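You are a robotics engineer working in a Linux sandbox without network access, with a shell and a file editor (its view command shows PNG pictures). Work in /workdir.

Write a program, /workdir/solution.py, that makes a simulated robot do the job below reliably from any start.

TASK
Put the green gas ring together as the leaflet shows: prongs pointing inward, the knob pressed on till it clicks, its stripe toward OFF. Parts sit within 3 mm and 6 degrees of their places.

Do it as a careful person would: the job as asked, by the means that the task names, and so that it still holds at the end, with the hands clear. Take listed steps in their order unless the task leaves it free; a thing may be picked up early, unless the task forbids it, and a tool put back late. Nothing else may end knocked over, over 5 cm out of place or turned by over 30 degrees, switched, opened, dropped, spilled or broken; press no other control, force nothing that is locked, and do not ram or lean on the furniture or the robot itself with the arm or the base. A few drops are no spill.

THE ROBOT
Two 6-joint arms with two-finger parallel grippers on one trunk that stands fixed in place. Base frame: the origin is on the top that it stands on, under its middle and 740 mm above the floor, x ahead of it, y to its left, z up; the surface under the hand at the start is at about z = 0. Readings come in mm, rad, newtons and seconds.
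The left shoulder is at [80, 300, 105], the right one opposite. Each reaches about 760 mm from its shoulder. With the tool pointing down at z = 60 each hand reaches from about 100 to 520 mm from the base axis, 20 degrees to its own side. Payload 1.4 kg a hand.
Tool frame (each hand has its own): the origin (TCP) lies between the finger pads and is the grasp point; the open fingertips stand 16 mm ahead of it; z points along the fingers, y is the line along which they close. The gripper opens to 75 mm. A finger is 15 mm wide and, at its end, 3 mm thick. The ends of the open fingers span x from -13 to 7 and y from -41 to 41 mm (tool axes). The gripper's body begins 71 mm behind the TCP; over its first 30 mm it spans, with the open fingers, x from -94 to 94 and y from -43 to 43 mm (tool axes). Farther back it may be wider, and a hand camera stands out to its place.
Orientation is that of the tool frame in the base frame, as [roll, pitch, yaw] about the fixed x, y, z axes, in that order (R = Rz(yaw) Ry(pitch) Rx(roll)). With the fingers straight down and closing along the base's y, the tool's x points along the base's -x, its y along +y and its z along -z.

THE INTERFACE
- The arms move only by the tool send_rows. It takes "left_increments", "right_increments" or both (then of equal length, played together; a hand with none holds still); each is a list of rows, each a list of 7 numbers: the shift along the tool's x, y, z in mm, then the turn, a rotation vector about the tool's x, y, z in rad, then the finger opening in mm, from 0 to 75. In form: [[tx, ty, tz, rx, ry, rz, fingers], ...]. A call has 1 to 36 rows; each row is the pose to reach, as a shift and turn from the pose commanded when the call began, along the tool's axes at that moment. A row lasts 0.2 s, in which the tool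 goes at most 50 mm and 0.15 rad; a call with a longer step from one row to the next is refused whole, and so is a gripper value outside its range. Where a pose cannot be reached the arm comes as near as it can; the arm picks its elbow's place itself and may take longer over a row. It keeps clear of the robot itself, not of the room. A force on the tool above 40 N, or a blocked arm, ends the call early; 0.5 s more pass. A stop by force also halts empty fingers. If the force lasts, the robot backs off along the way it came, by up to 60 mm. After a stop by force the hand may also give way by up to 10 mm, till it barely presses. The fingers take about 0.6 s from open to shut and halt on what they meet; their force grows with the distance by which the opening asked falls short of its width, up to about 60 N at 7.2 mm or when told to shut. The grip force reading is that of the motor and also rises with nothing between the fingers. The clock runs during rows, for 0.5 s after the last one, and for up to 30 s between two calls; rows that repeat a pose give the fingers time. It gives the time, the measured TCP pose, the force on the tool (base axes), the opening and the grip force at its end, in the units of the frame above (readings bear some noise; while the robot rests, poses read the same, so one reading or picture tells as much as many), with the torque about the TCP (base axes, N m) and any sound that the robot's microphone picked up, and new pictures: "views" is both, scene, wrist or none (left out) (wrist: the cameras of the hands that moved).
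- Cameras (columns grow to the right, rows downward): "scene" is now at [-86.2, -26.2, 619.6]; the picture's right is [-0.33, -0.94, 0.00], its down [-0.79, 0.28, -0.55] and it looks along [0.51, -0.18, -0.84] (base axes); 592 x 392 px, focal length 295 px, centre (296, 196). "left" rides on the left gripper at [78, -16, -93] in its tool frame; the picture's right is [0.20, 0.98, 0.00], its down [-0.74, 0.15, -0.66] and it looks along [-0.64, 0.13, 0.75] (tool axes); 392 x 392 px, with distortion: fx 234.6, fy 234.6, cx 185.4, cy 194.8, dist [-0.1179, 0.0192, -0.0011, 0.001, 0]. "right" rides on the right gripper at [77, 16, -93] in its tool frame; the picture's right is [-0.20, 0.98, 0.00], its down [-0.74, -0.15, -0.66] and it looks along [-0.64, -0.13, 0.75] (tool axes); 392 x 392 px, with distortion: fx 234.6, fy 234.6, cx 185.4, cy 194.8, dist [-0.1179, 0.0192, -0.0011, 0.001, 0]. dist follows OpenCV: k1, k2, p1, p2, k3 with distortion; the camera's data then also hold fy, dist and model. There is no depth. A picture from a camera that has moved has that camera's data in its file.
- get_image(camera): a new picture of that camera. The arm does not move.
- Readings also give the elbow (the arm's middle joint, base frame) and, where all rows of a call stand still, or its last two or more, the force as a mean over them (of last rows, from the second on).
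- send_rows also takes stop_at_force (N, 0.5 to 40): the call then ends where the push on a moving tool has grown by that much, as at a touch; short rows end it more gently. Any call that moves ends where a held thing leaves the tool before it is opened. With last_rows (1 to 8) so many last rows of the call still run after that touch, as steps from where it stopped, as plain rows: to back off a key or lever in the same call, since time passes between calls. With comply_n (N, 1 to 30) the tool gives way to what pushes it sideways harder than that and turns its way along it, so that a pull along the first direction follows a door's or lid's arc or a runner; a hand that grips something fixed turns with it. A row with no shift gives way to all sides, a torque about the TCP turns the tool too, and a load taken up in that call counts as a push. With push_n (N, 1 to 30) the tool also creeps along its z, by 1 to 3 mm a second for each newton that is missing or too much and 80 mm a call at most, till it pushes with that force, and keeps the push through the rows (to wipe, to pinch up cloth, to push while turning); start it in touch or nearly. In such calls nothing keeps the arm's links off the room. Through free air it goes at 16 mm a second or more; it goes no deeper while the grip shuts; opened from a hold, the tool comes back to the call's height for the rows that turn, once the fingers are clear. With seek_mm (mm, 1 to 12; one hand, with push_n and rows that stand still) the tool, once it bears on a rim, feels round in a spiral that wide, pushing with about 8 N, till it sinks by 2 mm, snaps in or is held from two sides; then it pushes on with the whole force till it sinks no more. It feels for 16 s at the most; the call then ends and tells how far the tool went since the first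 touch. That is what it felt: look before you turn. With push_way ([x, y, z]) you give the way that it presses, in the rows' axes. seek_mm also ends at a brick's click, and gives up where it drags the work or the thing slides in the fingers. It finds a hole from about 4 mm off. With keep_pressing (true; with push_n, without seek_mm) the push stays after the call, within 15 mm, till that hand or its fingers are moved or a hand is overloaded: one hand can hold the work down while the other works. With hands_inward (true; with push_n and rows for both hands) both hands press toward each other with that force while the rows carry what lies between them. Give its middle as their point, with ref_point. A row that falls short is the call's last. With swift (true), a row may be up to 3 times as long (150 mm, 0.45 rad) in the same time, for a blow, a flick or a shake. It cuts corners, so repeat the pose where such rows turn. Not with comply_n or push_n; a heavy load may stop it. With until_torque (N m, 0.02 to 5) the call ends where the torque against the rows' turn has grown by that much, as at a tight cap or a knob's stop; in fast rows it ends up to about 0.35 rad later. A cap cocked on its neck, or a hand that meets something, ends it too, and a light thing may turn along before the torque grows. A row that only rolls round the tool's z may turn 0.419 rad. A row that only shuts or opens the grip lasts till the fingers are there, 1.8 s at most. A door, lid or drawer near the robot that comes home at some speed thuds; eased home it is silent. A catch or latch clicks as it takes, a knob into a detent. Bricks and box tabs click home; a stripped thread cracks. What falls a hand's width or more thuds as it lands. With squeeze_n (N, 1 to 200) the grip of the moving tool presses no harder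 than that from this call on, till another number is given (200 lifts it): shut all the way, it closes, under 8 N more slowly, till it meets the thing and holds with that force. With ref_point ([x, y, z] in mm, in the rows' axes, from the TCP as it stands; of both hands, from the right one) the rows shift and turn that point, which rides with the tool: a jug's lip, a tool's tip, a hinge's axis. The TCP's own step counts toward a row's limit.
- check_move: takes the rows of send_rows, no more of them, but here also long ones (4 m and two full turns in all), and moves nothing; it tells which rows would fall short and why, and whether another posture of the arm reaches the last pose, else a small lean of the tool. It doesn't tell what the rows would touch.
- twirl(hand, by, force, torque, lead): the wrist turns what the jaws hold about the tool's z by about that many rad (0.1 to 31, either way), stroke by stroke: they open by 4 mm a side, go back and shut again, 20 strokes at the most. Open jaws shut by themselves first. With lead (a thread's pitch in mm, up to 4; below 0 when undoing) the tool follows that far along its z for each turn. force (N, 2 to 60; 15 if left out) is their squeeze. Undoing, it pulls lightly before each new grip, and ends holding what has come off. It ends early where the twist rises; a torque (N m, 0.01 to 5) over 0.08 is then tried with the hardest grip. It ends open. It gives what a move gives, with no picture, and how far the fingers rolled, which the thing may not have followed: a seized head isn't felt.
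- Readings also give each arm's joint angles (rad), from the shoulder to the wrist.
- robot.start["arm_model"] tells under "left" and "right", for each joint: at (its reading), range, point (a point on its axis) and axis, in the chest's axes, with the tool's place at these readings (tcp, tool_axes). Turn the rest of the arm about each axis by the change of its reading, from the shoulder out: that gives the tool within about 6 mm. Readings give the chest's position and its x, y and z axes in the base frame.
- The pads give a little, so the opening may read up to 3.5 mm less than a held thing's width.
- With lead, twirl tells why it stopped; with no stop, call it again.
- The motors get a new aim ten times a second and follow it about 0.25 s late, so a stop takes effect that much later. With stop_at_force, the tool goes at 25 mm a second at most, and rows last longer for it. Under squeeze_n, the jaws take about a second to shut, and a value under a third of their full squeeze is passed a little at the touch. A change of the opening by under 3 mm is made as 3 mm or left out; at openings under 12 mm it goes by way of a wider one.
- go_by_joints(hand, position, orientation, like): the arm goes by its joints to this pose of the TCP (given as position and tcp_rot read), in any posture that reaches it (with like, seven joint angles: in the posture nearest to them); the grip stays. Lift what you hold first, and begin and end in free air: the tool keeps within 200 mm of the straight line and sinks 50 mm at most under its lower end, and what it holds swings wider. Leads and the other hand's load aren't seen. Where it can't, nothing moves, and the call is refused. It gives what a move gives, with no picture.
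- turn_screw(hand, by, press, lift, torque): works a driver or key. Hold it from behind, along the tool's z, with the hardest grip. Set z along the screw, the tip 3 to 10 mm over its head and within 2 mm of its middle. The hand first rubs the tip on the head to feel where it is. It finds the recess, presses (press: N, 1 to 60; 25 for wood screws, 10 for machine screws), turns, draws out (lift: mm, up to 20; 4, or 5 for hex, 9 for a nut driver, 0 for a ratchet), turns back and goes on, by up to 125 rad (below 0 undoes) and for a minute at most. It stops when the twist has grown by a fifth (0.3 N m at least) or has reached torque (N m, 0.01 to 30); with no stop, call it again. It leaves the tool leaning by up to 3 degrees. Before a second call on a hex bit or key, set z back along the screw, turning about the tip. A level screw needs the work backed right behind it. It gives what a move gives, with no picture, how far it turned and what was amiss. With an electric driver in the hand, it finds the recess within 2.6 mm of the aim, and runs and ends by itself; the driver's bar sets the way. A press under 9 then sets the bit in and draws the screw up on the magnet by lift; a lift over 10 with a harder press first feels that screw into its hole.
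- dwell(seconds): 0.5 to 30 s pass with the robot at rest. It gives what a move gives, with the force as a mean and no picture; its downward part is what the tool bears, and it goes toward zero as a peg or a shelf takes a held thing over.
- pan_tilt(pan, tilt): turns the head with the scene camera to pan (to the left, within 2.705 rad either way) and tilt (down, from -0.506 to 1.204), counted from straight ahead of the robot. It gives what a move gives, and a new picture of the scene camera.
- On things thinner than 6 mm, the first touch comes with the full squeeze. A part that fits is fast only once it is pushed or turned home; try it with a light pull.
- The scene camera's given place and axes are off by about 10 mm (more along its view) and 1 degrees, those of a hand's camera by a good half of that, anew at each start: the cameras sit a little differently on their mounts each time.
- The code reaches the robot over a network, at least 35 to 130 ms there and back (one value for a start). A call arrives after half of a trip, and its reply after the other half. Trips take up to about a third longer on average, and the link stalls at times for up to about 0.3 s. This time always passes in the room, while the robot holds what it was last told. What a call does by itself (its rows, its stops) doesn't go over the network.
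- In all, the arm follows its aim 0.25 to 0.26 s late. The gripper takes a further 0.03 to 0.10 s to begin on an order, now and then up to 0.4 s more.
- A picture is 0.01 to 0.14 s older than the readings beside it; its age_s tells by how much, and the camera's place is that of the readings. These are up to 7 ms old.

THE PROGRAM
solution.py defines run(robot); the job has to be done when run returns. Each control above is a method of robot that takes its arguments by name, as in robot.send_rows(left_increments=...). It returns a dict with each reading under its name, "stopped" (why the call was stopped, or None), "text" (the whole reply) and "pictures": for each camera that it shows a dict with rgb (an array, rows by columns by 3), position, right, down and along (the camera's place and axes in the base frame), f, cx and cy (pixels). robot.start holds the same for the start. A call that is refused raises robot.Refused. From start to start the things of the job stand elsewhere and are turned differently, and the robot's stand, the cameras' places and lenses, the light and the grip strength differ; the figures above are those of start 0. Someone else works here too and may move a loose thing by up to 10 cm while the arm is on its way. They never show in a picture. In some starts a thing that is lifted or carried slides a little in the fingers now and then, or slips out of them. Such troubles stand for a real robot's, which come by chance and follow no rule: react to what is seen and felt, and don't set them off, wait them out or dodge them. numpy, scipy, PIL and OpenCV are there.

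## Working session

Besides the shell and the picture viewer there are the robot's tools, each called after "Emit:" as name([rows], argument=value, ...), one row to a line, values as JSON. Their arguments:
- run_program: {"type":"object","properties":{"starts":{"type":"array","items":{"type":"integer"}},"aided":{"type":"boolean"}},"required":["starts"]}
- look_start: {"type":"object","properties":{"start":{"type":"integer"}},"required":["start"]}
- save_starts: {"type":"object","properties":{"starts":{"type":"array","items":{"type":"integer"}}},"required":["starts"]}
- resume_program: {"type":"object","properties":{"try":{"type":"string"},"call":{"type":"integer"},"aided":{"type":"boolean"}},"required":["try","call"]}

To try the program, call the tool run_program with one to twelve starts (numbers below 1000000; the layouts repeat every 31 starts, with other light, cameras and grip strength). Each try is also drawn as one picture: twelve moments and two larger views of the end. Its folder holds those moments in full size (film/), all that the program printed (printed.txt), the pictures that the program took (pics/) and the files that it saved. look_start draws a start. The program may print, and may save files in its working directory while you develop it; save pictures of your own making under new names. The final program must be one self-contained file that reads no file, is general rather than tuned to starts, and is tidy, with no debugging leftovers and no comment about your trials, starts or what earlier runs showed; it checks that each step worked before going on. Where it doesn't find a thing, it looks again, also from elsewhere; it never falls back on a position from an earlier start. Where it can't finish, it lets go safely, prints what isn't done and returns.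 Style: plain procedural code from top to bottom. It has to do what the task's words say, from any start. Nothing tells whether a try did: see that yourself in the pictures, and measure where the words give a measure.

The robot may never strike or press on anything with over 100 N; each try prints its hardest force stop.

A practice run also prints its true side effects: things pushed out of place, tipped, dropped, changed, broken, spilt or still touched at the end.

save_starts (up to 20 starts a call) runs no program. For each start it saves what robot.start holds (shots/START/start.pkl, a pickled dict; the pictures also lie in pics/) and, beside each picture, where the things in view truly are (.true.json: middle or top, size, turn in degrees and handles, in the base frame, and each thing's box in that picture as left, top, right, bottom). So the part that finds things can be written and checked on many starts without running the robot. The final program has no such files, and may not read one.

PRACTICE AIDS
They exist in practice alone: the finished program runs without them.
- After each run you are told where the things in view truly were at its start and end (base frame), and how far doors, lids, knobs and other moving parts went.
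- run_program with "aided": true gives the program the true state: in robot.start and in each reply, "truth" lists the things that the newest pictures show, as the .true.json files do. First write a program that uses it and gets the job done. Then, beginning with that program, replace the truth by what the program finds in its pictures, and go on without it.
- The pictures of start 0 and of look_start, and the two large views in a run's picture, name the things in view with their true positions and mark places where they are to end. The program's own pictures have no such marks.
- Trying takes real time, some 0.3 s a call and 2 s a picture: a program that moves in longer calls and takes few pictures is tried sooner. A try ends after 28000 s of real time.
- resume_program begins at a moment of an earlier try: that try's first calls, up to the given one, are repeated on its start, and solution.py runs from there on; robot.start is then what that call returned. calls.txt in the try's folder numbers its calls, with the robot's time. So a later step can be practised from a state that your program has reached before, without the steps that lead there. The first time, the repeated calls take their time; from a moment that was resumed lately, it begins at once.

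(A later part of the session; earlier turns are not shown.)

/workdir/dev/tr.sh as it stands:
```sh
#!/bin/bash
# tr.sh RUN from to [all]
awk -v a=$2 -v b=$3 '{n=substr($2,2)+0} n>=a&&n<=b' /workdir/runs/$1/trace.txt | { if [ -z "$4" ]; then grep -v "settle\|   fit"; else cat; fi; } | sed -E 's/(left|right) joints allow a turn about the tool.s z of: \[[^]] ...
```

Emit:
run_program(starts=[93,94,97,100,103,105,114,115,117,118,119,122], aided=true)

```text
start 93: the program ran to its end; ended at 862 s after 443 calls; force stops 0; side effects: none; picture: runs/028_start93/film.png
truly, at the start (base frame, mm): gas ring body middle [309.0, -187.0, 37.0], turned -96.0 degrees; enamel drip dish middle [394.0, 136.0, 10.0], turned -27.0 degrees; burner head middle [80.0, -64.0, 16.0], turned 1.0 degrees; brass flame ring middle [250.0, 65.0, 7.0], turned -77.0 degrees; burner cap middle [49.0, -499.0, 8.0], turned -176.0 degrees; iron pot prong middle [347.0, -394.0, 44.0], turned 154.0 degrees; iron pot prong middle [329.0, -430.0, 44.0], turned 154.0 degrees; iron pot prong middle [312.0, -466.0, 44.0], turned 154.0 degrees; iron pot prong middle [294.0, -502.0, 44.0], turned 154.0 degrees; gas ring knob middle [428.0, -455.0, 14.0], turned -112.0 degrees; rubber buffer middle [197.0, -655.0, 8.0], turned 90.0 degrees; rubber buffer middle [197.0, -720.0, 8.0], turned 90.0 degrees; drain plate middle [275.0, -685.0, 6.0], turned -90.0 degrees; wooden plunger middle [370.0, -685.0, 29.0], turned -90.0 degrees; support rack middle [303.0, -439.0, 12.0], turned -116.0 degrees; tofu press base middle [255.0, -885.0, 67.0], turned -90.0 degrees
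truly, at the end (base frame, mm): gas ring body middle [309.0, -187.0, 37.0], turned -96.0 degrees; enamel drip dish middle [317.0, -188.0, 66.0], turned -35.0 degrees; burner head middle [317.0, -187.0, 77.0], turned -54.0 degrees; brass flame ring middle [317.0, -187.0, 93.0], turned -105.0 degrees; burner cap middle [316.0, -187.0, 102.0], turned -86.0 degrees; iron pot prong middle [370.0, -145.0, 90.0], turned 39.0 degrees; iron pot prong middle [360.0, -240.0, 90.0], turned -51.0 degrees; iron pot prong middle [264.0, -230.0, 90.0], turned -141.0 degrees; iron pot prong middle [275.0, -135.0, 90.0], turned 129.0 degrees; gas ring knob middle [206.0, -175.0, 73.0], turned -95.0 degrees; bean cup middle [170.0, 560.0, 21.0], turned -84.0 degrees; omelette cup middle [175.0, 655.0, 21.0], turned -99.0 degrees; rubber buffer middle [197.0, -655.0, 8.0], turned 90.0 degrees; rubber buffer middle [197.0, -720.0, 8.0], turned 90.0 degrees; drain plate middle [275.0, -685.0, 6.0], turned -90.0 degrees; support rack middle [300.0, -438.0, 12.0], turned -117.0 degrees
The gas ring is put together.

start 94: the program ran to its end; ended at 1027 s after 510 calls; force stops 0; side effects: none; picture: runs/028_start94/film.png
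truly, at the start (base frame, mm): gas ring body middle [327.0, 528.0, 37.0], turned -89.0 degrees; enamel drip dish middle [315.0, 819.0, 10.0], turned -108.0 degrees; burner head middle [77.0, 610.0, 16.0], turned 156.0 degrees; brass flame ring middle [101.0, 763.0, 7.0], turned -13.0 degrees; burner cap middle [241.0, 231.0, 8.0], turned -26.0 degrees; iron pot prong middle [379.0, 329.0, 44.0], turned -166.0 degrees; iron pot prong middle [388.0, 290.0, 44.0], turned -166.0 degrees; iron pot prong middle [398.0, 251.0, 44.0], turned -166.0 degrees; iron pot prong middle [407.0, 212.0, 44.0], turned -166.0 degrees; gas ring knob middle [231.0, 343.0, 14.0], turned -137.0 degrees; support rack middle [373.0, 265.0, 12.0], turned -76.0 degrees; long side board middle [335.0, -352.0, 40.0], turned -180.0 degrees; long side board middle [335.0, -394.0, 40.0], turned -180.0 degrees; long board rack middle [335.0, -373.0, 10.0], turned -90.0 degrees; press bar middle [380.0, -185.0, 7.0], turned -90.0 degrees; leaflet middle [569.0, -185.0, 133.0], turned -90.0 degrees
truly, at the end (base frame, mm): gas ring body middle [327.0, 528.0, 37.0], turned -89.0 degrees; enamel drip dish middle [336.0, 529.0, 66.0], turned -177.0 degrees; burner head middle [335.0, 528.0, 77.0], turned 122.0 degrees; brass flame ring middle [336.0, 528.0, 93.0], turned -48.0 degrees; burner cap middle [336.0, 528.0, 102.0], turned 12.0 degrees; iron pot prong middle [288.0, 480.0, 90.0], turned -135.0 degrees; iron pot prong middle [287.0, 576.0, 90.0], turned 136.0 degrees; iron pot prong middle [382.0, 577.0, 90.0], turned 46.0 degrees; iron pot prong middle [384.0, 481.0, 90.0], turned -45.0 degrees; gas ring knob middle [223.0, 527.0, 73.0], turned -88.0 degrees
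The gas ring is put together.

start 97: the program ran to its end; ended at 2271 s after 986 calls; force stops 0; side effects: gr finger1 is still touched; picture: runs/028_start97/film.png
truly, at the start (base frame, mm): gas ring body middle [344.0, 19.0, 37.0], turned -90.0 degrees; enamel drip dish middle [380.0, 218.0, 10.0], turned 89.0 degrees; burner head middle [144.0, 201.0, 16.0], turned -132.0 degrees; brass flame ring middle [387.0, 352.0, 7.0], turned 82.0 degrees; burner cap middle [3.0, -123.0, 8.0], turned 2.0 degrees; iron pot prong middle [284.0, -159.0, 44.0], turned -171.0 degrees; iron pot prong middle [291.0, -198.0, 44.0], turned -171.0 degrees; iron pot prong middle [297.0, -238.0, 44.0], turned -171.0 degrees; iron pot prong middle [304.0, -277.0, 44.0], turned -171.0 degrees; gas ring knob middle [115.0, -121.0, 14.0], turned 29.0 degrees; support rack middle [274.0, -221.0, 12.0], turned -81.0 degrees; wooden plunger middle [370.0, -485.0, 29.0], turned -90.0 degrees; drain plate middle [275.0, -485.0, 6.0], turned -90.0 degrees; rubber buffer middle [197.0, -520.0, 8.0], turned 90.0 degrees; leaflet middle [606.0, -30.0, 133.0], turned -90.0 degrees; press bar middle [380.0, -685.0, 7.0], turned -90.0 degrees
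truly, at the end (base frame, mm): gas ring body middle [344.0, 20.0, 37.0], turned -90.0 degrees; enamel drip dish middle [352.0, 19.0, 66.0], turned 67.0 degrees; burner head middle [352.0, 20.0, 77.0], turned 97.0 degrees; brass flame ring middle [353.0, 21.0, 93.0], turned 52.0 degrees; burner cap middle [353.0, 21.0, 102.0], turned 74.0 degrees; iron pot prong middle [304.0, 68.0, 90.0], turned 136.0 degrees; iron pot prong middle [282.0, -197.0, 82.0], turned -164.0 degrees; iron pot prong middle [294.0, -238.0, 44.0], turned -168.0 degrees; iron pot prong middle [302.0, -277.0, 44.0], turned -168.0 degrees; gas ring knob middle [115.0, -121.0, 14.0], turned 29.0 degrees; support rack middle [270.0, -223.0, 12.0], turned -78.0 degrees; drain plate middle [275.0, -485.0, 6.0], turned -90.0 degrees; tomato cup middle [175.0, 665.0, 21.0], turned -76.0 degrees; wooden plunger middle [370.0, -485.0, 29.0], turned -90.0 degrees; bean cup middle [170.0, 760.0, 21.0], turned -84.0 degrees; leaflet middle [606.0, -30.0, 133.0], turned -90.0 degrees
aborted 2144

start 100: the program ran to its end; ended at 1302 s after 3591 calls; force stops 0; side effects: none; picture: runs/028_start100/film.png
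truly, at the start (base frame, mm): gas ring body middle [266.0, -82.0, 37.0], turned -102.0 degrees; enamel drip dish middle [339.0, 192.0, 10.0], turned 16.0 degrees; burner head middle [144.0, 208.0, 16.0], turned -110.0 degrees; brass flame ring middle [42.0, 167.0, 7.0], turned -89.0 degrees; burner cap middle [251.0, -317.0, 8.0], turned 88.0 degrees; iron pot prong middle [366.0, -247.0, 44.0], turned 180.0 degrees; iron pot prong middle [365.0, -287.0, 44.0], turned 180.0 degrees; iron pot prong middle [365.0, -327.0, 44.0], turned 180.0 degrees; iron pot prong middle [365.0, -367.0, 44.0], turned 180.0 degrees; gas ring knob middle [305.0, -476.0, 14.0], turned 125.0 degrees; support rack middle [345.0, -307.0, 12.0], turned -90.0 degrees; leaflet middle [579.0, -93.0, 133.0], turned -94.0 degrees; wooden plunger middle [370.0, -585.0, 29.0], turned -90.0 degrees; drain plate middle [275.0, -585.0, 6.0], turned -90.0 degrees; rubber buffer middle [197.0, -555.0, 8.0], turned 90.0 degrees; tomato cup middle [175.0, 565.0, 21.0], turned -76.0 degrees
truly, at the end (base frame, mm): gas ring body middle [266.0, -82.0, 37.0], turned -102.0 degrees; enamel drip dish middle [274.0, -85.0, 66.0], turned -20.0 degrees; burner head middle [274.0, -84.0, 77.0], turned 79.0 degrees; brass flame ring middle [42.0, 167.0, 7.0], turned -89.0 degrees; burner cap middle [251.0, -317.0, 8.0], turned 88.0 degrees; iron pot prong middle [366.0, -247.0, 44.0], turned 180.0 degrees; iron pot prong middle [365.0, -287.0, 44.0], turned 180.0 degrees; iron pot prong middle [365.0, -327.0, 44.0], turned 180.0 degrees; iron pot prong middle [365.0, -367.0, 44.0], turned 180.0 degrees; tomato cup middle [175.0, 565.0, 21.0], turned -76.0 degrees; bean cup middle [170.0, 660.0, 21.0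], turned -84.0 degrees; drain plate middle [275.0, -585.0, 6.0], turned -90.0 degrees; wooden plunger middle [370.0, -585.0, 29.0], turned -90.0 degrees; omelette cup middle [175.0, 755.0, 21.0], turned -99.0 degrees; tofu press base middle [255.0, -785.0, 67.0], turned -90.0 degrees; press bar middle [380.0, -785.0, 7.0], turned -90.0 degrees
aborted 1574

start 103: the program ran to its end; ended at 1716 s after 734 calls; force stops 0; side effects: gr finger3 is still touched; picture: runs/028_start103/film.png
truly, at the start (base frame, mm): gas ring body middle [256.0, 111.0, 37.0], turned -92.0 degrees; enamel drip dish middle [327.0, 307.0, 10.0], turned 6.0 degrees; burner head middle [155.0, 430.0, 16.0], turned 155.0 degrees; brass flame ring middle [204.0, 321.0, 7.0], turned -16.0 degrees; burner cap middle [418.0, -58.0, 8.0], turned -101.0 degrees; iron pot prong middle [261.0, -87.0, 44.0], turned -149.0 degrees; iron pot prong middle [282.0, -121.0, 44.0], turned -149.0 degrees; iron pot prong middle [302.0, -156.0, 44.0], turned -149.0 degrees; iron pot prong middle [322.0, -190.0, 44.0], turned -149.0 degrees; gas ring knob middle [128.0, -90.0, 14.0], turned -18.0 degrees; wooden plunger middle [370.0, -385.0, 29.0], turned -90.0 degrees; drain plate middle [275.0, -385.0, 6.0], turned -90.0 degrees; support rack middle [275.0, -149.0, 12.0], turned -59.0 degrees; rubber buffer middle [197.0, -355.0, 8.0], turned 90.0 degrees; leaflet middle [581.0, 121.0, 133.0], turned -91.0 degrees; press bar middle [380.0, -585.0, 7.0], turned -90.0 degrees
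truly, at the end (base frame, mm): gas ring body middle [256.0, 111.0, 37.0], turned -92.0 degrees; enamel drip dish middle [264.0, 111.0, 66.0], turned 28.0 degrees; burner head middle [264.0, 111.0, 77.0], turned 164.0 degrees; brass flame ring middle [264.0, 111.0, 93.0], turned -55.0 degrees; burner cap middle [264.0, 111.0, 102.0], turned -140.0 degrees; iron pot prong middle [218.0, 161.0, 90.0], turned 132.0 degrees; iron pot prong middle [314.0, 157.0, 90.0], turned 43.0 degrees; iron pot prong middle [301.0, -157.0, 44.0], turned -150.0 degrees; iron pot prong middle [313.0, 63.0, 123.0], turned -52.0 degrees; gas ring knob middle [128.0, -90.0, 14.0], turned -18.0 degrees; support rack middle [274.0, -149.0, 12.0], turned -60.0 degrees; leaflet middle [581.0, 121.0, 133.0], turned -91.0 degrees; tofu press base middle [255.0, -585.0, 67.0], turned -90.0 degrees; long side board middle [335.0, -752.0, 40.0], turned -180.0 degrees; press bar middle [380.0, -585.0, 7.0], turned -90.0 degrees; drain plate middle [275.0, -385.0, 6.0], turned -90.0 degrees
aborted 1778

start 105: the program ran to its end; ended at 941 s after 487 calls; force stops 0; side effects: none; picture: runs/028_start105/film.png
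truly, at the start (base frame, mm): gas ring body middle [285.0, -4.0, 37.0], turned -92.0 degrees; enamel drip dish middle [429.0, 286.0, 10.0], turned 117.0 degrees; burner head middle [255.0, 226.0, 16.0], turned -178.0 degrees; brass flame ring middle [78.0, 124.0, 7.0], turned 61.0 degrees; burner cap middle [255.0, -171.0, 8.0], turned 88.0 degrees; iron pot prong middle [364.0, -171.0, 44.0], turned -168.0 degrees; iron pot prong middle [372.0, -210.0, 44.0], turned -168.0 degrees; iron pot prong middle [381.0, -249.0, 44.0], turned -168.0 degrees; iron pot prong middle [389.0, -288.0, 44.0], turned -168.0 degrees; gas ring knob middle [162.0, -214.0, 14.0], turned -37.0 degrees; support rack middle [357.0, -234.0, 12.0], turned -78.0 degrees; wooden plunger middle [370.0, -485.0, 29.0], turned -90.0 degrees; drain plate middle [275.0, -485.0, 6.0], turned -90.0 degrees; leaflet middle [592.0, -48.0, 133.0], turned -98.0 degrees; rubber buffer middle [197.0, -520.0, 8.0], turned 90.0 degrees; press bar middle [380.0, -685.0, 7.0], turned -90.0 degrees
truly, at the end (base frame, mm): gas ring body middle [285.0, -4.0, 37.0], turned -92.0 degrees; enamel drip dish middle [294.0, -4.0, 66.0], turned 43.0 degrees; burner head middle [293.0, -4.0, 77.0], turned 143.0 degrees; brass flame ring middle [294.0, -4.0, 93.0], turned 33.0 degrees; burner cap middle [294.0, -4.0, 102.0], turned 133.0 degrees; iron pot prong middle [247.0, 46.0, 90.0], turned 134.0 degrees; iron pot prong middle [343.0, 43.0, 90.0], turned 43.0 degrees; iron pot prong middle [339.0, -54.0, 90.0], turned -47.0 degrees; iron pot prong middle [244.0, -50.0, 90.0], turned -137.0 degrees; gas ring knob middle [181.0, 0.0, 73.0], turned -91.0 degrees; tomato cup middle [175.0, 665.0, 21.0], turned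 -76.0 degrees; tofu press base middle [255.0, -685.0, 67.0], turned -90.0 degrees; drain plate middle [275.0, -485.0, 6.0], turned -90.0 degrees; wooden plunger middle [370.0, -485.0, 29.0], turned -90.0 degrees; bean cup middle [170.0, 760.0, 21.0], turned -84.0 degrees; press bar middle [380.0, -685.0, 7.0], turned -90.0 degrees
The gas ring is put together.

start 114: the program ran to its end; ended at 1023 s after 534 calls; force stops 0; side effects: none; picture: runs/028_start114/film.png
truly, at the start (base frame, mm): gas ring body middle [312.0, 5.0, 37.0], turned -90.0 degrees; enamel drip dish middle [345.0, 230.0, 10.0], turned -107.0 degrees; burner head middle [122.0, 123.0, 16.0], turned 67.0 degrees; brass flame ring middle [287.0, 400.0, 7.0], turned -124.0 degrees; burner cap middle [159.0, -242.0, 8.0], turned 44.0 degrees; iron pot prong middle [344.0, -169.0, 44.0], turned 162.0 degrees; iron pot prong middle [332.0, -207.0, 44.0], turned 162.0 degrees; iron pot prong middle [320.0, -245.0, 44.0], turned 162.0 degrees; iron pot prong middle [307.0, -283.0, 44.0], turned 162.0 degrees; gas ring knob middle [112.0, -70.0, 14.0], turned -155.0 degrees; support rack middle [307.0, -220.0, 12.0], turned -108.0 degrees; wooden plunger middle [370.0, -485.0, 29.0], turned -90.0 degrees; drain plate middle [275.0, -485.0, 6.0], turned -90.0 degrees; leaflet middle [588.0, -63.0, 133.0], turned -89.0 degrees; rubber buffer middle [197.0, -520.0, 8.0], turned 90.0 degrees; leaflet middle [569.0, -685.0, 133.0], turned -90.0 degrees
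truly, at the end (base frame, mm): gas ring body middle [312.0, 5.0, 37.0], turned -90.0 degrees; enamel drip dish middle [320.0, 5.0, 66.0], turned -81.0 degrees; burner head middle [320.0, 4.0, 77.0], turned 43.0 degrees; brass flame ring middle [320.0, 4.0, 93.0], turned 141.0 degrees; burner cap middle [320.0, 4.0, 102.0], turned -135.0 degrees; iron pot prong middle [368.0, 53.0, 90.0], turned 45.0 degrees; iron pot prong middle [368.0, -43.0, 90.0], turned -45.0 degrees; iron pot prong middle [272.0, 52.0, 90.0], turned 135.0 degrees; iron pot prong middle [272.0, -43.0, 90.0], turned -135.0 degrees; gas ring knob middle [208.0, 5.0, 73.0], turned -90.0 degrees; tomato cup middle [175.0, 665.0, 21.0], turned -76.0 degrees; tofu press base middle [255.0, -685.0, 67.0], turned -90.0 degrees; bean cup middle [170.0, 760.0, 21.0], turned -84.0 degrees; drain plate middle [275.0, -485.0, 6.0], turned -90.0 degrees; wooden plunger middle [370.0, -485.0, 29.0], turned -90.0 degrees; press bar middle [380.0, -685.0, 7.0], turned -90.0 degrees
The gas ring is put together.

start 115: the program ran to its end; ended at 985 s after 487 calls; force stops 0; side effects: none; picture: runs/028_start115/film.png
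truly, at the start (base frame, mm): gas ring body middle [329.0, -12.0, 37.0], turned -91.0 degrees; enamel drip dish middle [361.0, 228.0, 10.0], turned -160.0 degrees; burner head middle [130.0, 91.0, 16.0], turned -35.0 degrees; brass flame ring middle [188.0, 253.0, 7.0], turned 103.0 degrees; burner cap middle [252.0, -288.0, 8.0], turned -6.0 degrees; iron pot prong middle [373.0, -157.0, 44.0], turned 176.0 degrees; iron pot prong middle [371.0, -197.0, 44.0], turned 176.0 degrees; iron pot prong middle [368.0, -237.0, 44.0], turned 176.0 degrees; iron pot prong middle [365.0, -277.0, 44.0], turned 176.0 degrees; gas ring knob middle [111.0, -102.0, 14.0], turned 139.0 degrees; support rack middle [349.0, -215.0, 12.0], turned -94.0 degrees; wooden plunger middle [370.0, -485.0, 29.0], turned -90.0 degrees; drain plate middle [275.0, -485.0, 6.0], turned -90.0 degrees; leaflet middle [587.0, 112.0, 133.0], turned -90.0 degrees; rubber buffer middle [197.0, -520.0, 8.0], turned 90.0 degrees; press bar middle [380.0, -685.0, 7.0], turned -90.0 degrees
truly, at the end (base frame, mm): gas ring body middle [329.0, -12.0, 37.0], turned -91.0 degrees; enamel drip dish middle [338.0, -13.0, 66.0], turned 177.0 degrees; burner head middle [338.0, -12.0, 77.0], turned 14.0 degrees; brass flame ring middle [337.0, -13.0, 93.0], turned 44.0 degrees; burner cap middle [337.0, -12.0, 102.0], turned 54.0 degrees; iron pot prong middle [288.0, -60.0, 90.0], turned -136.0 degrees; iron pot prong middle [290.0, 37.0, 90.0], turned 134.0 degrees; iron pot prong middle [384.0, -62.0, 90.0], turned -46.0 degrees; iron pot prong middle [387.0, 34.0, 90.0], turned 45.0 degrees; gas ring knob middle [225.0, -10.0, 73.0], turned -93.0 degrees; tomato cup middle [175.0, 665.0, 21.0],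 turned -76.0 degrees; tofu press base middle [255.0, -685.0, 67.0], turned -90.0 degrees; bean cup middle [170.0, 760.0, 21.0], turned -84.0 degrees; press bar middle [380.0, -685.0, 7.0], turned -90.0 degrees; omelette cup middle [175.0, 855.0, 21.0], turned -99.0 degrees; long side board middle [335.0, -852.0, 40.0], turned -180.0 degrees
The gas ring is put together.

start 117: the program ran to its end; ended at 707 s after 376 calls; force stops 0; side effects: none; picture: runs/028_start117/film.png
truly, at the start (base frame, mm): gas ring body middle [264.0, 256.0, 37.0], turned -92.0 degrees; enamel drip dish middle [318.0, 519.0, 10.0], turned 125.0 degrees; burner head middle [123.0, 544.0, 16.0], turned -60.0 degrees; brass flame ring middle [-10.0, 411.0, 7.0], turned 62.0 degrees; burner cap middle [125.0, -23.0, 8.0], turned 99.0 degrees; iron pot prong middle [265.0, 62.0, 44.0], turned -167.0 degrees; iron pot prong middle [274.0, 23.0, 44.0], turned -167.0 degrees; iron pot prong middle [283.0, -16.0, 44.0], turned -167.0 degrees; iron pot prong middle [292.0, -55.0, 44.0], turned -167.0 degrees; gas ring knob middle [366.0, 36.0, 14.0], turned 43.0 degrees; wooden plunger middle [320.0, -235.0, 29.0], turned -90.0 degrees; leaflet middle [549.0, 269.0, 133.0], turned -96.0 degrees; leaflet middle [519.0, -435.0, 133.0], turned -90.0 degrees; press bar middle [330.0, -435.0, 7.0], turned -90.0 degrees; drain plate middle [225.0, -235.0, 6.0], turned -90.0 degrees; tofu press base middle [205.0, -435.0, 67.0], turned -90.0 degrees
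truly, at the end (base frame, mm): gas ring body middle [264.0, 256.0, 37.0], turned -92.0 degrees; enamel drip dish middle [272.0, 255.0, 66.0], turned 134.0 degrees; burner head middle [272.0, 255.0, 77.0], turned -134.0 degrees; brass flame ring middle [272.0, 255.0, 93.0], turned 132.0 degrees; burner cap middle [273.0, 255.0, 102.0], turned -168.0 degrees; iron pot prong middle [222.0, 209.0, 90.0], turned -137.0 degrees; iron pot prong middle [226.0, 305.0, 90.0], turned 133.0 degrees; iron pot prong middle [318.0, 206.0, 90.0], turned -47.0 degrees; iron pot prong middle [322.0, 302.0, 90.0], turned 43.0 degrees; gas ring knob middle [160.0, 259.0, 73.0], turned -91.0 degrees; long side board middle [285.0, -602.0, 40.0], turned -180.0 degrees; long side board middle [285.0, -644.0, 40.0], turned -180.0 degrees; long board rack middle [285.0, -623.0, 10.0], turned -90.0 degrees; tofu press base middle [205.0, -435.0, 67.0], turned -90.0 degrees; press bar middle [330.0, -435.0, 7.0], turned -90.0 degrees; leaflet middle [519.0, -435.0, 133.0], turned -90.0 degrees
The gas ring is put together.

start 118: the program ran to its end; ended at 843 s after 705 calls; force stops 0; side effects: none; picture: runs/028_start118/film.png
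truly, at the start (base frame, mm): gas ring body middle [265.0, 369.0, 37.0], turned -86.0 degrees; enamel drip dish middle [312.0, 598.0, 10.0], turned -176.0 degrees; burner head middle [55.0, 469.0, 16.0], turned 31.0 degrees; brass flame ring middle [-19.0, 606.0, 7.0], turned -107.0 degrees; burner cap middle [28.0, 114.0, 8.0], turned 131.0 degrees; iron pot prong middle [398.0, 149.0, 44.0], turned 148.0 degrees; iron pot prong middle [377.0, 115.0, 44.0], turned 148.0 degrees; iron pot prong middle [355.0, 82.0, 44.0], turned 148.0 degrees; iron pot prong middle [334.0, 48.0, 44.0], turned 148.0 degrees; gas ring knob middle [197.0, 147.0, 14.0], turned 45.0 degrees; leaflet middle [519.0, -335.0, 133.0], turned -90.0 degrees; press bar middle [330.0, -335.0, 7.0], turned -90.0 degrees; leaflet middle [549.0, 355.0, 133.0], turned -90.0 degrees; wooden plunger middle [320.0, -135.0, 29.0], turned -90.0 degrees; support rack middle [349.0, 109.0, 12.0], turned -122.0 degrees; tofu press base middle [205.0, -335.0, 67.0], turned -90.0 degrees
truly, at the end (base frame, mm): gas ring body middle [265.0, 369.0, 37.0], turned -86.0 degrees; enamel drip dish middle [274.0, 370.0, 66.0], turned 166.0 degrees; brass flame ring middle [274.0, 370.0, 93.0], turned 162.0 degrees; burner cap middle [28.0, 112.0, 8.0], turned 131.0 degrees; iron pot prong middle [398.0, 149.0, 44.0], turned 148.0 degrees; iron pot prong middle [377.0, 115.0, 44.0], turned 148.0 degrees; iron pot prong middle [355.0, 82.0, 44.0], turned 148.0 degrees; iron pot prong middle [334.0, 48.0, 44.0], turned 148.0 degrees; gas ring knob middle [197.0, 147.0, 14.0], turned 45.0 degrees; rubber buffer middle [147.0, -105.0, 8.0], turned 90.0 degrees; rubber buffer middle [147.0, -170.0, 8.0], turned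 90.0 degrees; drain plate middle [225.0, -135.0, 6.0], turned -90.0 degrees; support rack middle [349.0, 109.0, 12.0], turned -122.0 degrees; tofu press base middle [205.0, -335.0, 67.0], turned -90.0 degrees; wooden plunger middle [320.0, -135.0, 29.0], turned -90.0 degrees; press bar middle [330.0, -335.0, 7.0], turned -90.0 degrees
aborted 1208

start 119: the program ran to its end; ended at 1022 s after 499 calls; force stops 0; side effects: none; picture: runs/028_start119/film.png
truly, at the start (base frame, mm): gas ring body middle [355.0, -157.0, 37.0], turned -45.0 degrees; enamel drip dish middle [199.0, -24.0, 10.0], turned 33.0 degrees; burner head middle [94.0, -127.0, 16.0], turned -155.0 degrees; brass flame ring middle [170.0, 144.0, 7.0], turned -101.0 degrees; burner cap middle [497.0, -487.0, 8.0], turned 161.0 degrees; iron pot prong middle [497.0, -253.0, 44.0], turned -150.0 degrees; iron pot prong middle [517.0, -288.0, 44.0], turned -150.0 degrees; iron pot prong middle [537.0, -322.0, 44.0], turned -150.0 degrees; iron pot prong middle [557.0, -357.0, 44.0], turned -150.0 degrees; gas ring knob middle [702.0, -248.0, 14.0], turned 66.0 degrees; leaflet middle [498.0, 112.0, 133.0], turned -52.0 degrees; rubber buffer middle [602.0, -536.0, 8.0], turned 135.0 degrees
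truly, at the end (base frame, mm): gas ring body middle [355.0, -157.0, 37.0], turned -45.0 degrees; enamel drip dish middle [361.0, -151.0, 66.0], turned 55.0 degrees; burner head middle [361.0, -152.0, 77.0], turned 152.0 degrees; brass flame ring middle [361.0, -152.0, 93.0], turned -166.0 degrees; burner cap middle [361.0, -151.0, 102.0], turned -157.0 degrees; iron pot prong middle [428.0, -151.0, 90.0], turned 0.0 degrees; iron pot prong middle [360.0, -83.0, 90.0], turned 90.0 degrees; iron pot prong middle [360.0, -220.0, 90.0], turned -89.0 degrees; iron pot prong middle [293.0, -151.0, 90.0], turned -180.0 degrees; gas ring knob middle [281.0, -231.0, 73.0], turned -45.0 degrees; leaflet middle [-103.0, 674.0, 133.0], turned -45.0 degrees; omelette cup middle [-339.0, 375.0, 21.0], turned -54.0 degrees; bean cup middle [-276.0, 304.0, 21.0], turned -39.0 degrees; tomato cup middle [-205.0, 240.0, 21.0], turned -31.0 degrees
The gas ring is put together.

start 122: the program ran to its end; ended at 851 s after 441 calls; force stops 0; side effects: none; picture: runs/028_start122/film.png
truly, at the start (base frame, mm): gas ring body middle [290.0, -189.0, 37.0], turned -77.0 degrees; enamel drip dish middle [330.0, 84.0, 10.0], turned 17.0 degrees; burner head middle [140.0, 22.0, 16.0], turned 61.0 degrees; brass flame ring middle [137.0, 137.0, 7.0], turned 56.0 degrees; burner cap middle [67.0, -490.0, 8.0], turned -76.0 degrees; iron pot prong middle [339.0, -354.0, 44.0], turned 178.0 degrees; iron pot prong middle [338.0, -394.0, 44.0], turned 178.0 degrees; iron pot prong middle [337.0, -434.0, 44.0], turned 178.0 degrees; iron pot prong middle [336.0, -474.0, 44.0], turned 178.0 degrees; gas ring knob middle [438.0, -503.0, 14.0], turned 55.0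 degrees; rubber buffer middle [197.0, -655.0, 8.0], turned 90.0 degrees; rubber buffer middle [197.0, -720.0, 8.0], turned 90.0 degrees; drain plate middle [275.0, -685.0, 6.0], turned -90.0 degrees; wooden plunger middle [370.0, -685.0, 29.0], turned -90.0 degrees; support rack middle [318.0, -413.0, 12.0], turned -92.0 degrees; tofu press base middle [255.0, -885.0, 67.0], turned -90.0 degrees
truly, at the end (base frame, mm): gas ring body middle [290.0, -189.0, 37.0], turned -77.0 degrees; enamel drip dish middle [298.0, -187.0, 66.0], turned -66.0 degrees; burner head middle [298.0, -187.0, 77.0], turned -23.0 degrees; brass flame ring middle [298.0, -187.0, 93.0], turned -28.0 degrees; burner cap middle [298.0, -187.0, 102.0], turned 44.0 degrees; iron pot prong middle [262.0, -245.0, 90.0], turned -123.0 degrees; iron pot prong middle [241.0, -151.0, 90.0], turned 148.0 degrees; iron pot prong middle [356.0, -223.0, 90.0], turned -33.0 degrees; iron pot prong middle [335.0, -130.0, 90.0], turned 58.0 degrees; gas ring knob middle [189.0, -212.0, 73.0], turned -79.0 degrees; bean cup middle [170.0, 560.0, 21.0], turned -84.0 degrees; omelette cup middle [175.0, 655.0, 21.0], turned -99.0 degrees; rubber buffer middle [197.0, -655.0, 8.0], turned 90.0 degrees; drain plate middle [275.0, -685.0, 6.0], turned -90.0 degrees; rubber buffer middle [197.0, -720.0, 8.0], turned 90.0 degrees; wooden plunger middle [370.0, -685.0, 29.0], turned -90.0 degrees
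The gas ring is put together.
```

```bash
cd /workdir; python3 dev/sum.py 028 2>&1 | cut -c1-1100
```

```text
028_start100 1301s  |diL8 2 |heL-10 S#38(17mm,0d) -0 <#43 no way to take the ring>******
028_start103 1716s  |diL8 2 |heL0 -0 |riL0 -1 |caR23 0 |prL0d 2 |prR16d 1 |prL8d 1 |prR16d 0 |prL16d 10#105 felt#105(-4/-2) 11#108 12#110 14#112 felt#112(0/1) 15#115 13#117 <#117 the prong 3 does not go into its place> 14#120 felt#120(2/2) 13#123 13#125 13#127 felt#127(0/-0) 16#130 15#132* 11#135 felt#135(-2/-1) 15#138 13#140 15#143 felt#143(1/1) 14#146 12#148* 14#151 felt#151(2/0) 12#155 13#157 13#159 felt#159(-0/-0) 15#162 15#164* 11#167 felt#167(-3/-1) 14#170 15#172 15#174 felt#174(1/1) 15#177 13#179* 14#182 felt#182(2/1) 14#186 13#189 13#191 felt#191(-0/-1) 16#194 15#197* 12#200 felt#200(-2/-1) 12#203 14#206 14#208 felt#208(-0/0) 15#211 13#213*
028_start105 941s  |diL8 2 |heL8 1 |riR8 <#44 None right hand out of reach, approached as far as the arm can: row 1 > <#44 None right hand out of reach, approached as far as the arm can: row 3 > <#45 None right hand out of reach, approached as far as the arm can: row 2 > <#45 None right hand out of reach, approached as far as the arm can: row 1 >** <#46 None right hand out of reach, approached as far as the arm can: row 2 > <#46 None right hand out of reach, approached as far as the arm can: row 1 >***** <#47 None right hand out of reach, approached as far as the arm can: row 2 > <#47 the fingers do not come round the ring> |riR0 2 |caR8 -1 |prR-10d 2 |prR23d 1 |prR-10d 1 |prR0d -0 |prR8d 1 |knL29e 9#121 9#124 9#127 snap#129 0
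028_start114 1023s  |diL8 2 |heR8 0 |riL16 2 |caR-10 -1 |prR16d 1 |prL-19d -0 |prR16d 1 |prL23d -0#97 |prL53 0 |prR16d 0 <#119 lost sight of the knob> Fkn#119 |knL0 snap#128 0
028_start115 985s  |diL8 S#28(8mm,2d) 2 |heR16 -0 |riL-10 <#47 stopped in row 6 (left hand): the held thing left the tool; the comman> <#47 the left arm was stopped: stopped in row 6 (left hand): the held thing> Fri#47 |riL16 2 |caR16 2 |prR-10d 1 |prR29d 1 |prR-10d 0 |prR-10d 4#101 |prR16d 3 <#113 lost sight of the knob> Fkn#113 |knL8 snap#122 0
028_start117 707s  |diL8 4#32 |heL8 1 |riL-10 0 |caL8 -1 |prL8d 1 |prL16d 1 |prL8d -0 |prL0d -1 |knL8e snap#104 0
028_start118 843s  <#7 lost sight of the stove> <#29 lost sight of the dish> |diL0 3 |heL0 1 |riL8 0 |caL8 <#63 no way to carry the cap> <#66 no way to take the cap>***
028_start119 1022s  |diR8 3 |heR8 2 |riR16 3 |caR16 -1 |prR16d felt#70(-0/17) 1 |prR8d 0 |prR16d 1 |prR8d -1 |prR23d 1 |prR23d 1 |knR44e~t |knR0 snap#137 0
028_start122 851s  |diR8 2 |heR8 2 |riR16 2 |caR8 0 |prR8d 2 |prR8d -1 |prR8d 1 |prR8d -1 |prR8d 1 |prR8d 1 |knR8e snap#124 0
028_start93 862s  |diR8 2 |heR0 1 |riR8 <#46 lost sight of the ring> Fri#46 |riR16 2 |caR8 -1 |prR0d <#68 the fingers do not come round the prong 0> |prR8d 1 |prR8d -1 |prR-10d 1 |prR8d 2 |prR8d 1 |knR8 snap#120 0
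028_start94 1026s  <#7 lost sight of the stove> |diL8 2#56 |heL8 <#59 lost sight of the head> Fhe#59 |heL0 -0 |riL16 8#79 2 |caL8 0 |prL0d 1 |prL23d 0 |prL0d 2 |prL0d 2 |prL8d 15#136 felt#136(-0/-1) 15#139 15#141 1 |knL8 snap#152 0
028_start97 2271s  |diL8 S#29(7mm,0d) 3 |heL0 1 |riL16 <#45 lost sight of the ring> Fri#45 |riL8 -0 |caR-10 -0 |prR16d 0 |prL0d 2 |prR16d felt#91(18/15) 14#94 felt#94(0/-0) 11#97 10#100 10#105 felt#105(-0/-0) 8#110 14#113 <#113 the prong 1 does not go into its place> felt#116(3/15) 4#119 |prR8d <#123 the fingers do not come round the prong 1> |prR23d felt#129(34/21) 19#132 felt#132(4/0) 13#135 15#139 16#143 felt#143(-0/-1) 14#146 16#150 <#150 the prong 1 does not go into its place> -2 |prR29d felt#159(29/21) 16#163 felt#163(2/0) 13#166 15#169 16#172 felt#172(1/1) 10#176 9#179* -3 |prR34d felt#188(28/22) 10#191 felt#191(-3/0) 16#194 16#197 17#201 felt#201(2/-0) 14#205 15#208* felt#211(-21/9) felt#212(-22/9) felt#213(-21/9) felt#214(-21/9) felt#215(-22/9) felt#216(-21/9) felt#216(-26/9) felt#217(-19/9) felt#218(-20/9) felt#219(-21/9) felt#220(-21/9) felt#221(-22/9) felt#222(-21/9) felt#223(-21/9) felt#224(-23/9) felt#225(-23/9) felt#226(-23/9) felt#227(-23/9) felt#228(-22/9) felt#229(-21/9) felt#230(-21/9) felt#231(-22/9) felt#232(-21/9) felt#233(-21/9) felt#234(-23/9) felt#235(-23/9) 
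```

```bash
cd /workdir; W=330 dev/tr.sh 028_start100 43 44 | head -12; echo; W=330 dev/tr.sh 028_start118 58 66 | head -40
```

```text
320 #43 placed head 0.68 297 [-0.24 -0.31  1.67  0.03 -0.65 -0.  ]
332 #43   no reach right [1.48, 0.77, 1.22, 1.09, 1.38, 1.7] 18 right hand would fall short: row 17, 18 (row 17: the arm would meet the robot's body; short by 31.0 mm and 0.0 rad; no clear posture reaches the last pose from here)
332 #43   no reach right [1.48, 0.77, 1.22, 1.09, 1.38, 1.7] 18 right hand would fall short: row 17, 18 (row 17: the arm would meet the robot's body; short by 30.0 mm and 0.0 rad; no clear posture reaches the last pose from here)
332 #43   no reach right [1.48, 0.77, 1.22, 1.09, 1.38, 1.7] 18 right hand would fall short: row 17, 18 (row 17: the arm would meet the robot's body; short by 29.0 mm and 0.0 rad; no clear posture reaches the last pose from here)
335 #43   no reach right [1.48, 0.7, 1.35, 0.99, 1.39, 1.92] 18 right hand would fall short: row 17, 18 (row 17: the arm would meet the robot's body; short by 29.0 mm and 0.0 rad; no clear posture reaches the last pose from here)
335 #43   no reach right [1.48, 0.7, 1.35, 0.99, 1.39, 1.92] 18 right hand would fall short: row 17, 18 (row 17: the arm would meet the robot's body; short by 30.0 mm and 0.0 rad; no clear posture reaches the last pose from here)
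335 #43   no reach right [1.48, 0.7, 1.35, 0.99, 1.39, 1.92] 18 right hand would fall short: row 17, 18 (row 17: the arm would meet the robot's body; short by 30.0 mm and 0.0 rad; no clear posture reaches the last pose from here)
337 #43   no reach right [1.48, 0.86, 1.06, 1.19, 1.38, 1.49] 18 right hand would fall short: row 17, 18 (row 17: the arm would meet the robot's body; short by 30.0 mm and 0.0 rad; no clear posture reaches the last pose from here)
337 #43   no reach right [1.48, 0.86, 1.06, 1.19, 1.38, 1.49] 18 right hand would fall short: row 17, 18 (row 17: the arm would meet the robot's body; short by 30.0 mm and 0.0 rad; no clear posture reaches the last pose from here)
337 #43   no reach right [1.48, 0.86, 1.06, 1.19, 1.38, 1.49] 19 right hand would fall short: row 18, 19 (row 18: the arm would meet the robot's body; short by 32.0 mm and 0.0 rad; no clear posture reaches the last pose from here)
339 #43   no reach right [1.42, 0.78, 1.26, 1.04, 1.22, 1.65] 18 right hand would fall short: row 17, 18 (row 17: the arm would meet the robot's body; short by 30.0 mm and 0.0 rad; no clear posture reaches the last pose from here)
339 #43   no reach right [1.42, 0.78, 1.26, 1.04, 1.22, 1.65] 18 right hand would fall short: row 17, 18 (row 17: the arm would meet the robot's body; short by 29.0 mm and 0.0 rad; no clear posture reaches the last pose from here)

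377 #58    true [ 7.1  7.6 12.4] [-10.4  -1.1  -0.6] 0 161.00 53.00
377 #58    held ring 0.82 0.84
377 #58 after ring [ 0.48  0.53  0.48  0.03  0.07 -0.11]
381 #59 placed ring 0.76 157 [ 0.69 -0.15  0.78  0.07 -0.25  0.  ]
396 #60 LEG cap left 7.65 8 57 stove [0. 0.]
411 #62 grip cap [ 0.09 -0.48  0.93  0.46 -0.13  0.02]
416 #63    true [-11.5   0.5  14.7] [-11.8   2.   -0.7] 1 131.00 55.50
416 #63    held cap 0.79 0.79
416 #63 SETBACK no way to carry the cap
441 #64    true [-11.6   0.2  14. ] [-11.2   2.2  -0.9] 0 131.00 55.50
441 #64    held cap 0.81 0.81
441 #64 align cap [-0.52  0.51 49.47  0.34  0.31  0.09]
446 #65    true [-11.6  -0.4  14.6] [-11.2   2.9  -1.6] 1 131.00 55.50
446 #65    held cap 0.76 0.76
446 #65 align cap [-0.43  1.78 18.12  0.27  0.21 -0.18]
454 #66    true [-11.5  -1.2  14. ] [-10.9   3.7  -1.1] 1 131.00 55.50
454 #66    held cap 0.73 0.73
454 #66 align cap [ 0.3   1.01  7.61  0.15 -0.07 -0.19]
457 #66 press [-0.7, 0.7, 5.1]
464 #66   no reach left [-0.42, -0.02, 1.9, 1.3, 1.57, 0.65] 50 left hand would fall short: row 3, 4, 5, 6, 7, 8, 9, 10, 11, 12, 13, 14, 15, 16, 17, 18, 19, 20, 21, 22, 23, 24, 25, 26, 27, 28, 29, 30, 31, 32, 33, 34, 35, 36 (row 3: the arm would meet the robot's b
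466 #66   no reach left [-0.73, -0.25, 2.19, 1.22, 1.24, 1.6] 62 left hand would fall short: row 3, 4, 5, 6, 7, 8, 9, 10, 11, 12, 13, 14, 15, 16, 17, 18, 19, 20, 21, 22, 23, 24, 25, 26, 27, 28, 29, 30, 31, 32, 33, 34, 35, 36 (row 3: the arm would meet the robot's b
467 #66   no reach left [-0.28, -0.22, 2.06, 1.12, 1.73, 0.56] 48 left hand would fall short: row 3, 4, 5, 6, 7, 8, 9, 10, 11, 12, 13, 14, 15, 16, 17, 18, 19, 20, 21, 22, 23, 24, 25, 26, 27, 28, 29, 30, 31, 32, 33, 34, 35, 36 (row 3: the arm would meet the robot's b
469 #66   no reach left [-0.42, -0.02, 1.9, 1.3, 1.57, 0.65] 50 left hand would fall short: row 3, 4, 5, 6, 7, 8, 9, 10, 11, 12, 13, 14, 15, 16, 17, 18, 19, 20, 21, 22, 23, 24, 25, 26, 27, 28, 29, 30, 31, 32, 33, 34, 35, 36 (row 3: the arm would meet the robot's b
470 #66   no reach left [-0.61, -0.25, 2.14, 1.26, 1.4, 1.72] 61 left hand would fall short: row 3, 4, 5, 6, 7, 8, 9, 10, 11, 12, 13, 14, 15, 16, 17, 18, 19, 20, 21, 22, 23, 24, 25, 26, 27, 28, 29, 30, 31, 32, 33, 34, 35, 36 (row 3: the arm would meet the robot's b
472 #66   no reach left [-0.28, -0.22, 2.06, 1.12, 1.73, 0.56] 48 left hand would fall short: row 3, 4, 5, 6, 7, 8, 9, 10, 11, 12, 13, 14, 15, 16, 17, 18, 19, 20, 21, 22, 23, 24, 25, 26, 27, 28, 29, 30, 31, 32, 33, 34, 35, 36 (row 3: the arm would meet the robot's b
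473 #66   no reach left [-0.28, -0.22, 2.06, 1.12, 1.73, 0.56] 48 left hand would fall short: row 3, 4, 5, 6, 7, 8, 9, 10, 11, 12, 13, 14, 15, 16, 17, 18, 19, 20, 21, 22, 23, 24, 25, 26, 27, 28, 29, 30, 31, 32, 33, 34, 35, 36 (row 3: the arm would meet the robot's b
475 #66   no reach left [-0.42, -0.02, 1.9, 1.3, 1.57, 0.65] 50 left hand would fall short: row 3, 4, 5, 6, 7, 8, 9, 10, 11, 12, 13, 14, 15, 16, 17, 18, 19, 20, 21, 22, 23, 24, 25, 26, 27, 28, 29, 30, 31, 32, 33, 34, 35, 36 (row 3: the arm would meet the robot's b
476 #66   no reach left [-0.28, -0.22, 2.06, 1.12, 1.73, 0.56] 48 left hand would fall short: row 3, 4, 5, 6, 7, 8, 9, 10, 11, 12, 13, 14, 15, 16, 17, 18, 19, 20, 21, 22, 23, 24, 25, 26, 27, 28, 29, 30, 31, 32, 33, 34, 35, 36 (row 3: the arm would meet the robot's b
478 #66   no reach left [-0.73, -0.25, 2.19, 1.22, 1.24, 1.6] 62 left hand would fall short: row 3, 4, 5, 6, 7, 8, 9, 10, 11, 12, 13, 14, 15, 16, 17, 18, 19, 20, 21, 22, 23, 24, 25, 26, 27, 28, 29, 30, 31, 32, 33, 34, 35, 36 (row 3: the arm would meet the robot's b
479 #66   no reach left [-0.61, -0.25, 2.14, 1.26, 1.4, 1.72] 61 left hand would fall short: row 3, 4, 5, 6, 7, 8, 9, 10, 11, 12, 13, 14, 15, 16, 17, 18, 19, 20, 21, 22, 23, 24, 25, 26, 27, 28, 29, 30, 31, 32, 33, 34, 35, 36 (row 3: the arm would meet the robot's b
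481 #66   no reach left [-0.83, -0.24, 2.24, 1.19, 1.1, 1.5] 62 left hand would fall short: row 3, 4, 5, 6, 7, 8, 9, 10, 11, 12, 13, 14, 15, 16, 17, 18, 19, 20, 21, 22, 23, 24, 25, 26, 27, 28, 29, 30, 31, 32, 33, 34, 35, 36 (row 3: the arm would meet the robot's b
482 #66   no reach left [-0.22, -0.32, 2.15, 1.04, 1.82, 0.6] 48 left hand would fall short: row 3, 4, 5, 6, 7, 8, 9, 10, 11, 12, 13, 14, 15, 16, 17, 18, 19, 20, 21, 22, 23, 24, 25, 26, 27, 28, 29, 30, 31, 32, 33, 34, 35, 36 (row 3: the arm would meet the robot's b
484 #66   no reach left [-0.42, -0.02, 1.9, 1.3, 1.57, 0.65] 50 left hand would fall short: row 3, 4, 5, 6, 7, 8, 9, 10, 11, 12, 13, 14, 15, 16, 17, 18, 19, 20, 21, 22, 23, 24, 25, 26, 27, 28, 29, 30, 31, 32, 33, 34, 35, 36 (row 3: the arm would meet the robot's b
485 #66   no reach left [-0.61, -0.25, 2.14, 1.26, 1.4, 1.72] 61 left hand would fall short: row 3, 4, 5, 6, 7, 8, 9, 10, 11, 12, 13, 14, 15, 16, 17, 18, 19, 20, 21, 22, 23, 24, 25, 26, 27, 28, 29, 30, 31, 32, 33, 34, 35, 36 (row 3: the arm would meet the robot's b
487 #66   no reach left [-0.61, -0.25, 2.14, 1.26, 1.4, 1.72] 61 left hand would fall short: row 3, 4, 5, 6, 7, 8, 9, 10, 11, 12, 13, 14, 15, 16, 17, 18, 19, 20, 21, 22, 23, 24, 25, 26, 27, 28, 29, 30, 31, 32, 33, 34, 35, 36 (row 3: the arm would meet the robot's b
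488 #66   no reach left [-0.61, -0.25, 2.14, 1.26, 1.4, 1.72] 61 left hand would fall short: row 3, 4, 5, 6, 7, 8, 9, 10, 11, 12, 13, 14, 15, 16, 17, 18, 19, 20, 21, 22, 23, 24, 25, 26, 27, 28, 29, 30, 31, 32, 33, 34, 35, 36 (row 3: the arm would meet the robot's b
490 #66   no reach left [-0.83, -0.24, 2.24, 1.19, 1.1, 1.5] 62 left hand would fall short: row 3, 4, 5, 6, 7, 8, 9, 10, 11, 12, 13, 14, 15, 16, 17, 18, 19, 20, 21, 22, 23, 24, 25, 26, 27, 28, 29, 30, 31, 32, 33, 34, 35, 36 (row 3: the arm would meet the robot's b
491 #66   no reach left [-0.28, -0.22, 2.06, 1.12, 1.73, 0.56] 48 left hand would fall short: row 3, 4, 5, 6, 7, 8, 9, 10, 11, 12, 13, 14, 15, 16, 17, 18, 19, 20, 21, 22, 23, 24, 25, 26, 27, 28, 29, 30, 31, 32, 33, 34, 35, 36 (row 3: the arm would meet the robot's b
493 #66   no reach left [-0.22, -0.32, 2.15, 1.04, 1.82, 0.6] 48 left hand would fall short: row 3, 4, 5, 6, 7, 8, 9, 10, 11, 12, 13, 14, 15, 16, 17, 18, 19, 20, 21, 22, 23, 24, 25, 26, 27, 28, 29, 30, 31, 32, 33, 34, 35, 36 (row 3: the arm would meet the robot's b
494 #66   no reach left [-0.73, -0.25, 2.19, 1.22, 1.24, 1.6] 62 left hand would fall short: row 3, 4, 5, 6, 7, 8, 9, 10, 11, 12, 13, 14, 15, 16, 17, 18, 19, 20, 21, 22, 23, 24, 25, 26, 27, 28, 29, 30, 31, 32, 33, 34, 35, 36 (row 3: the arm would meet the robot's b
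```

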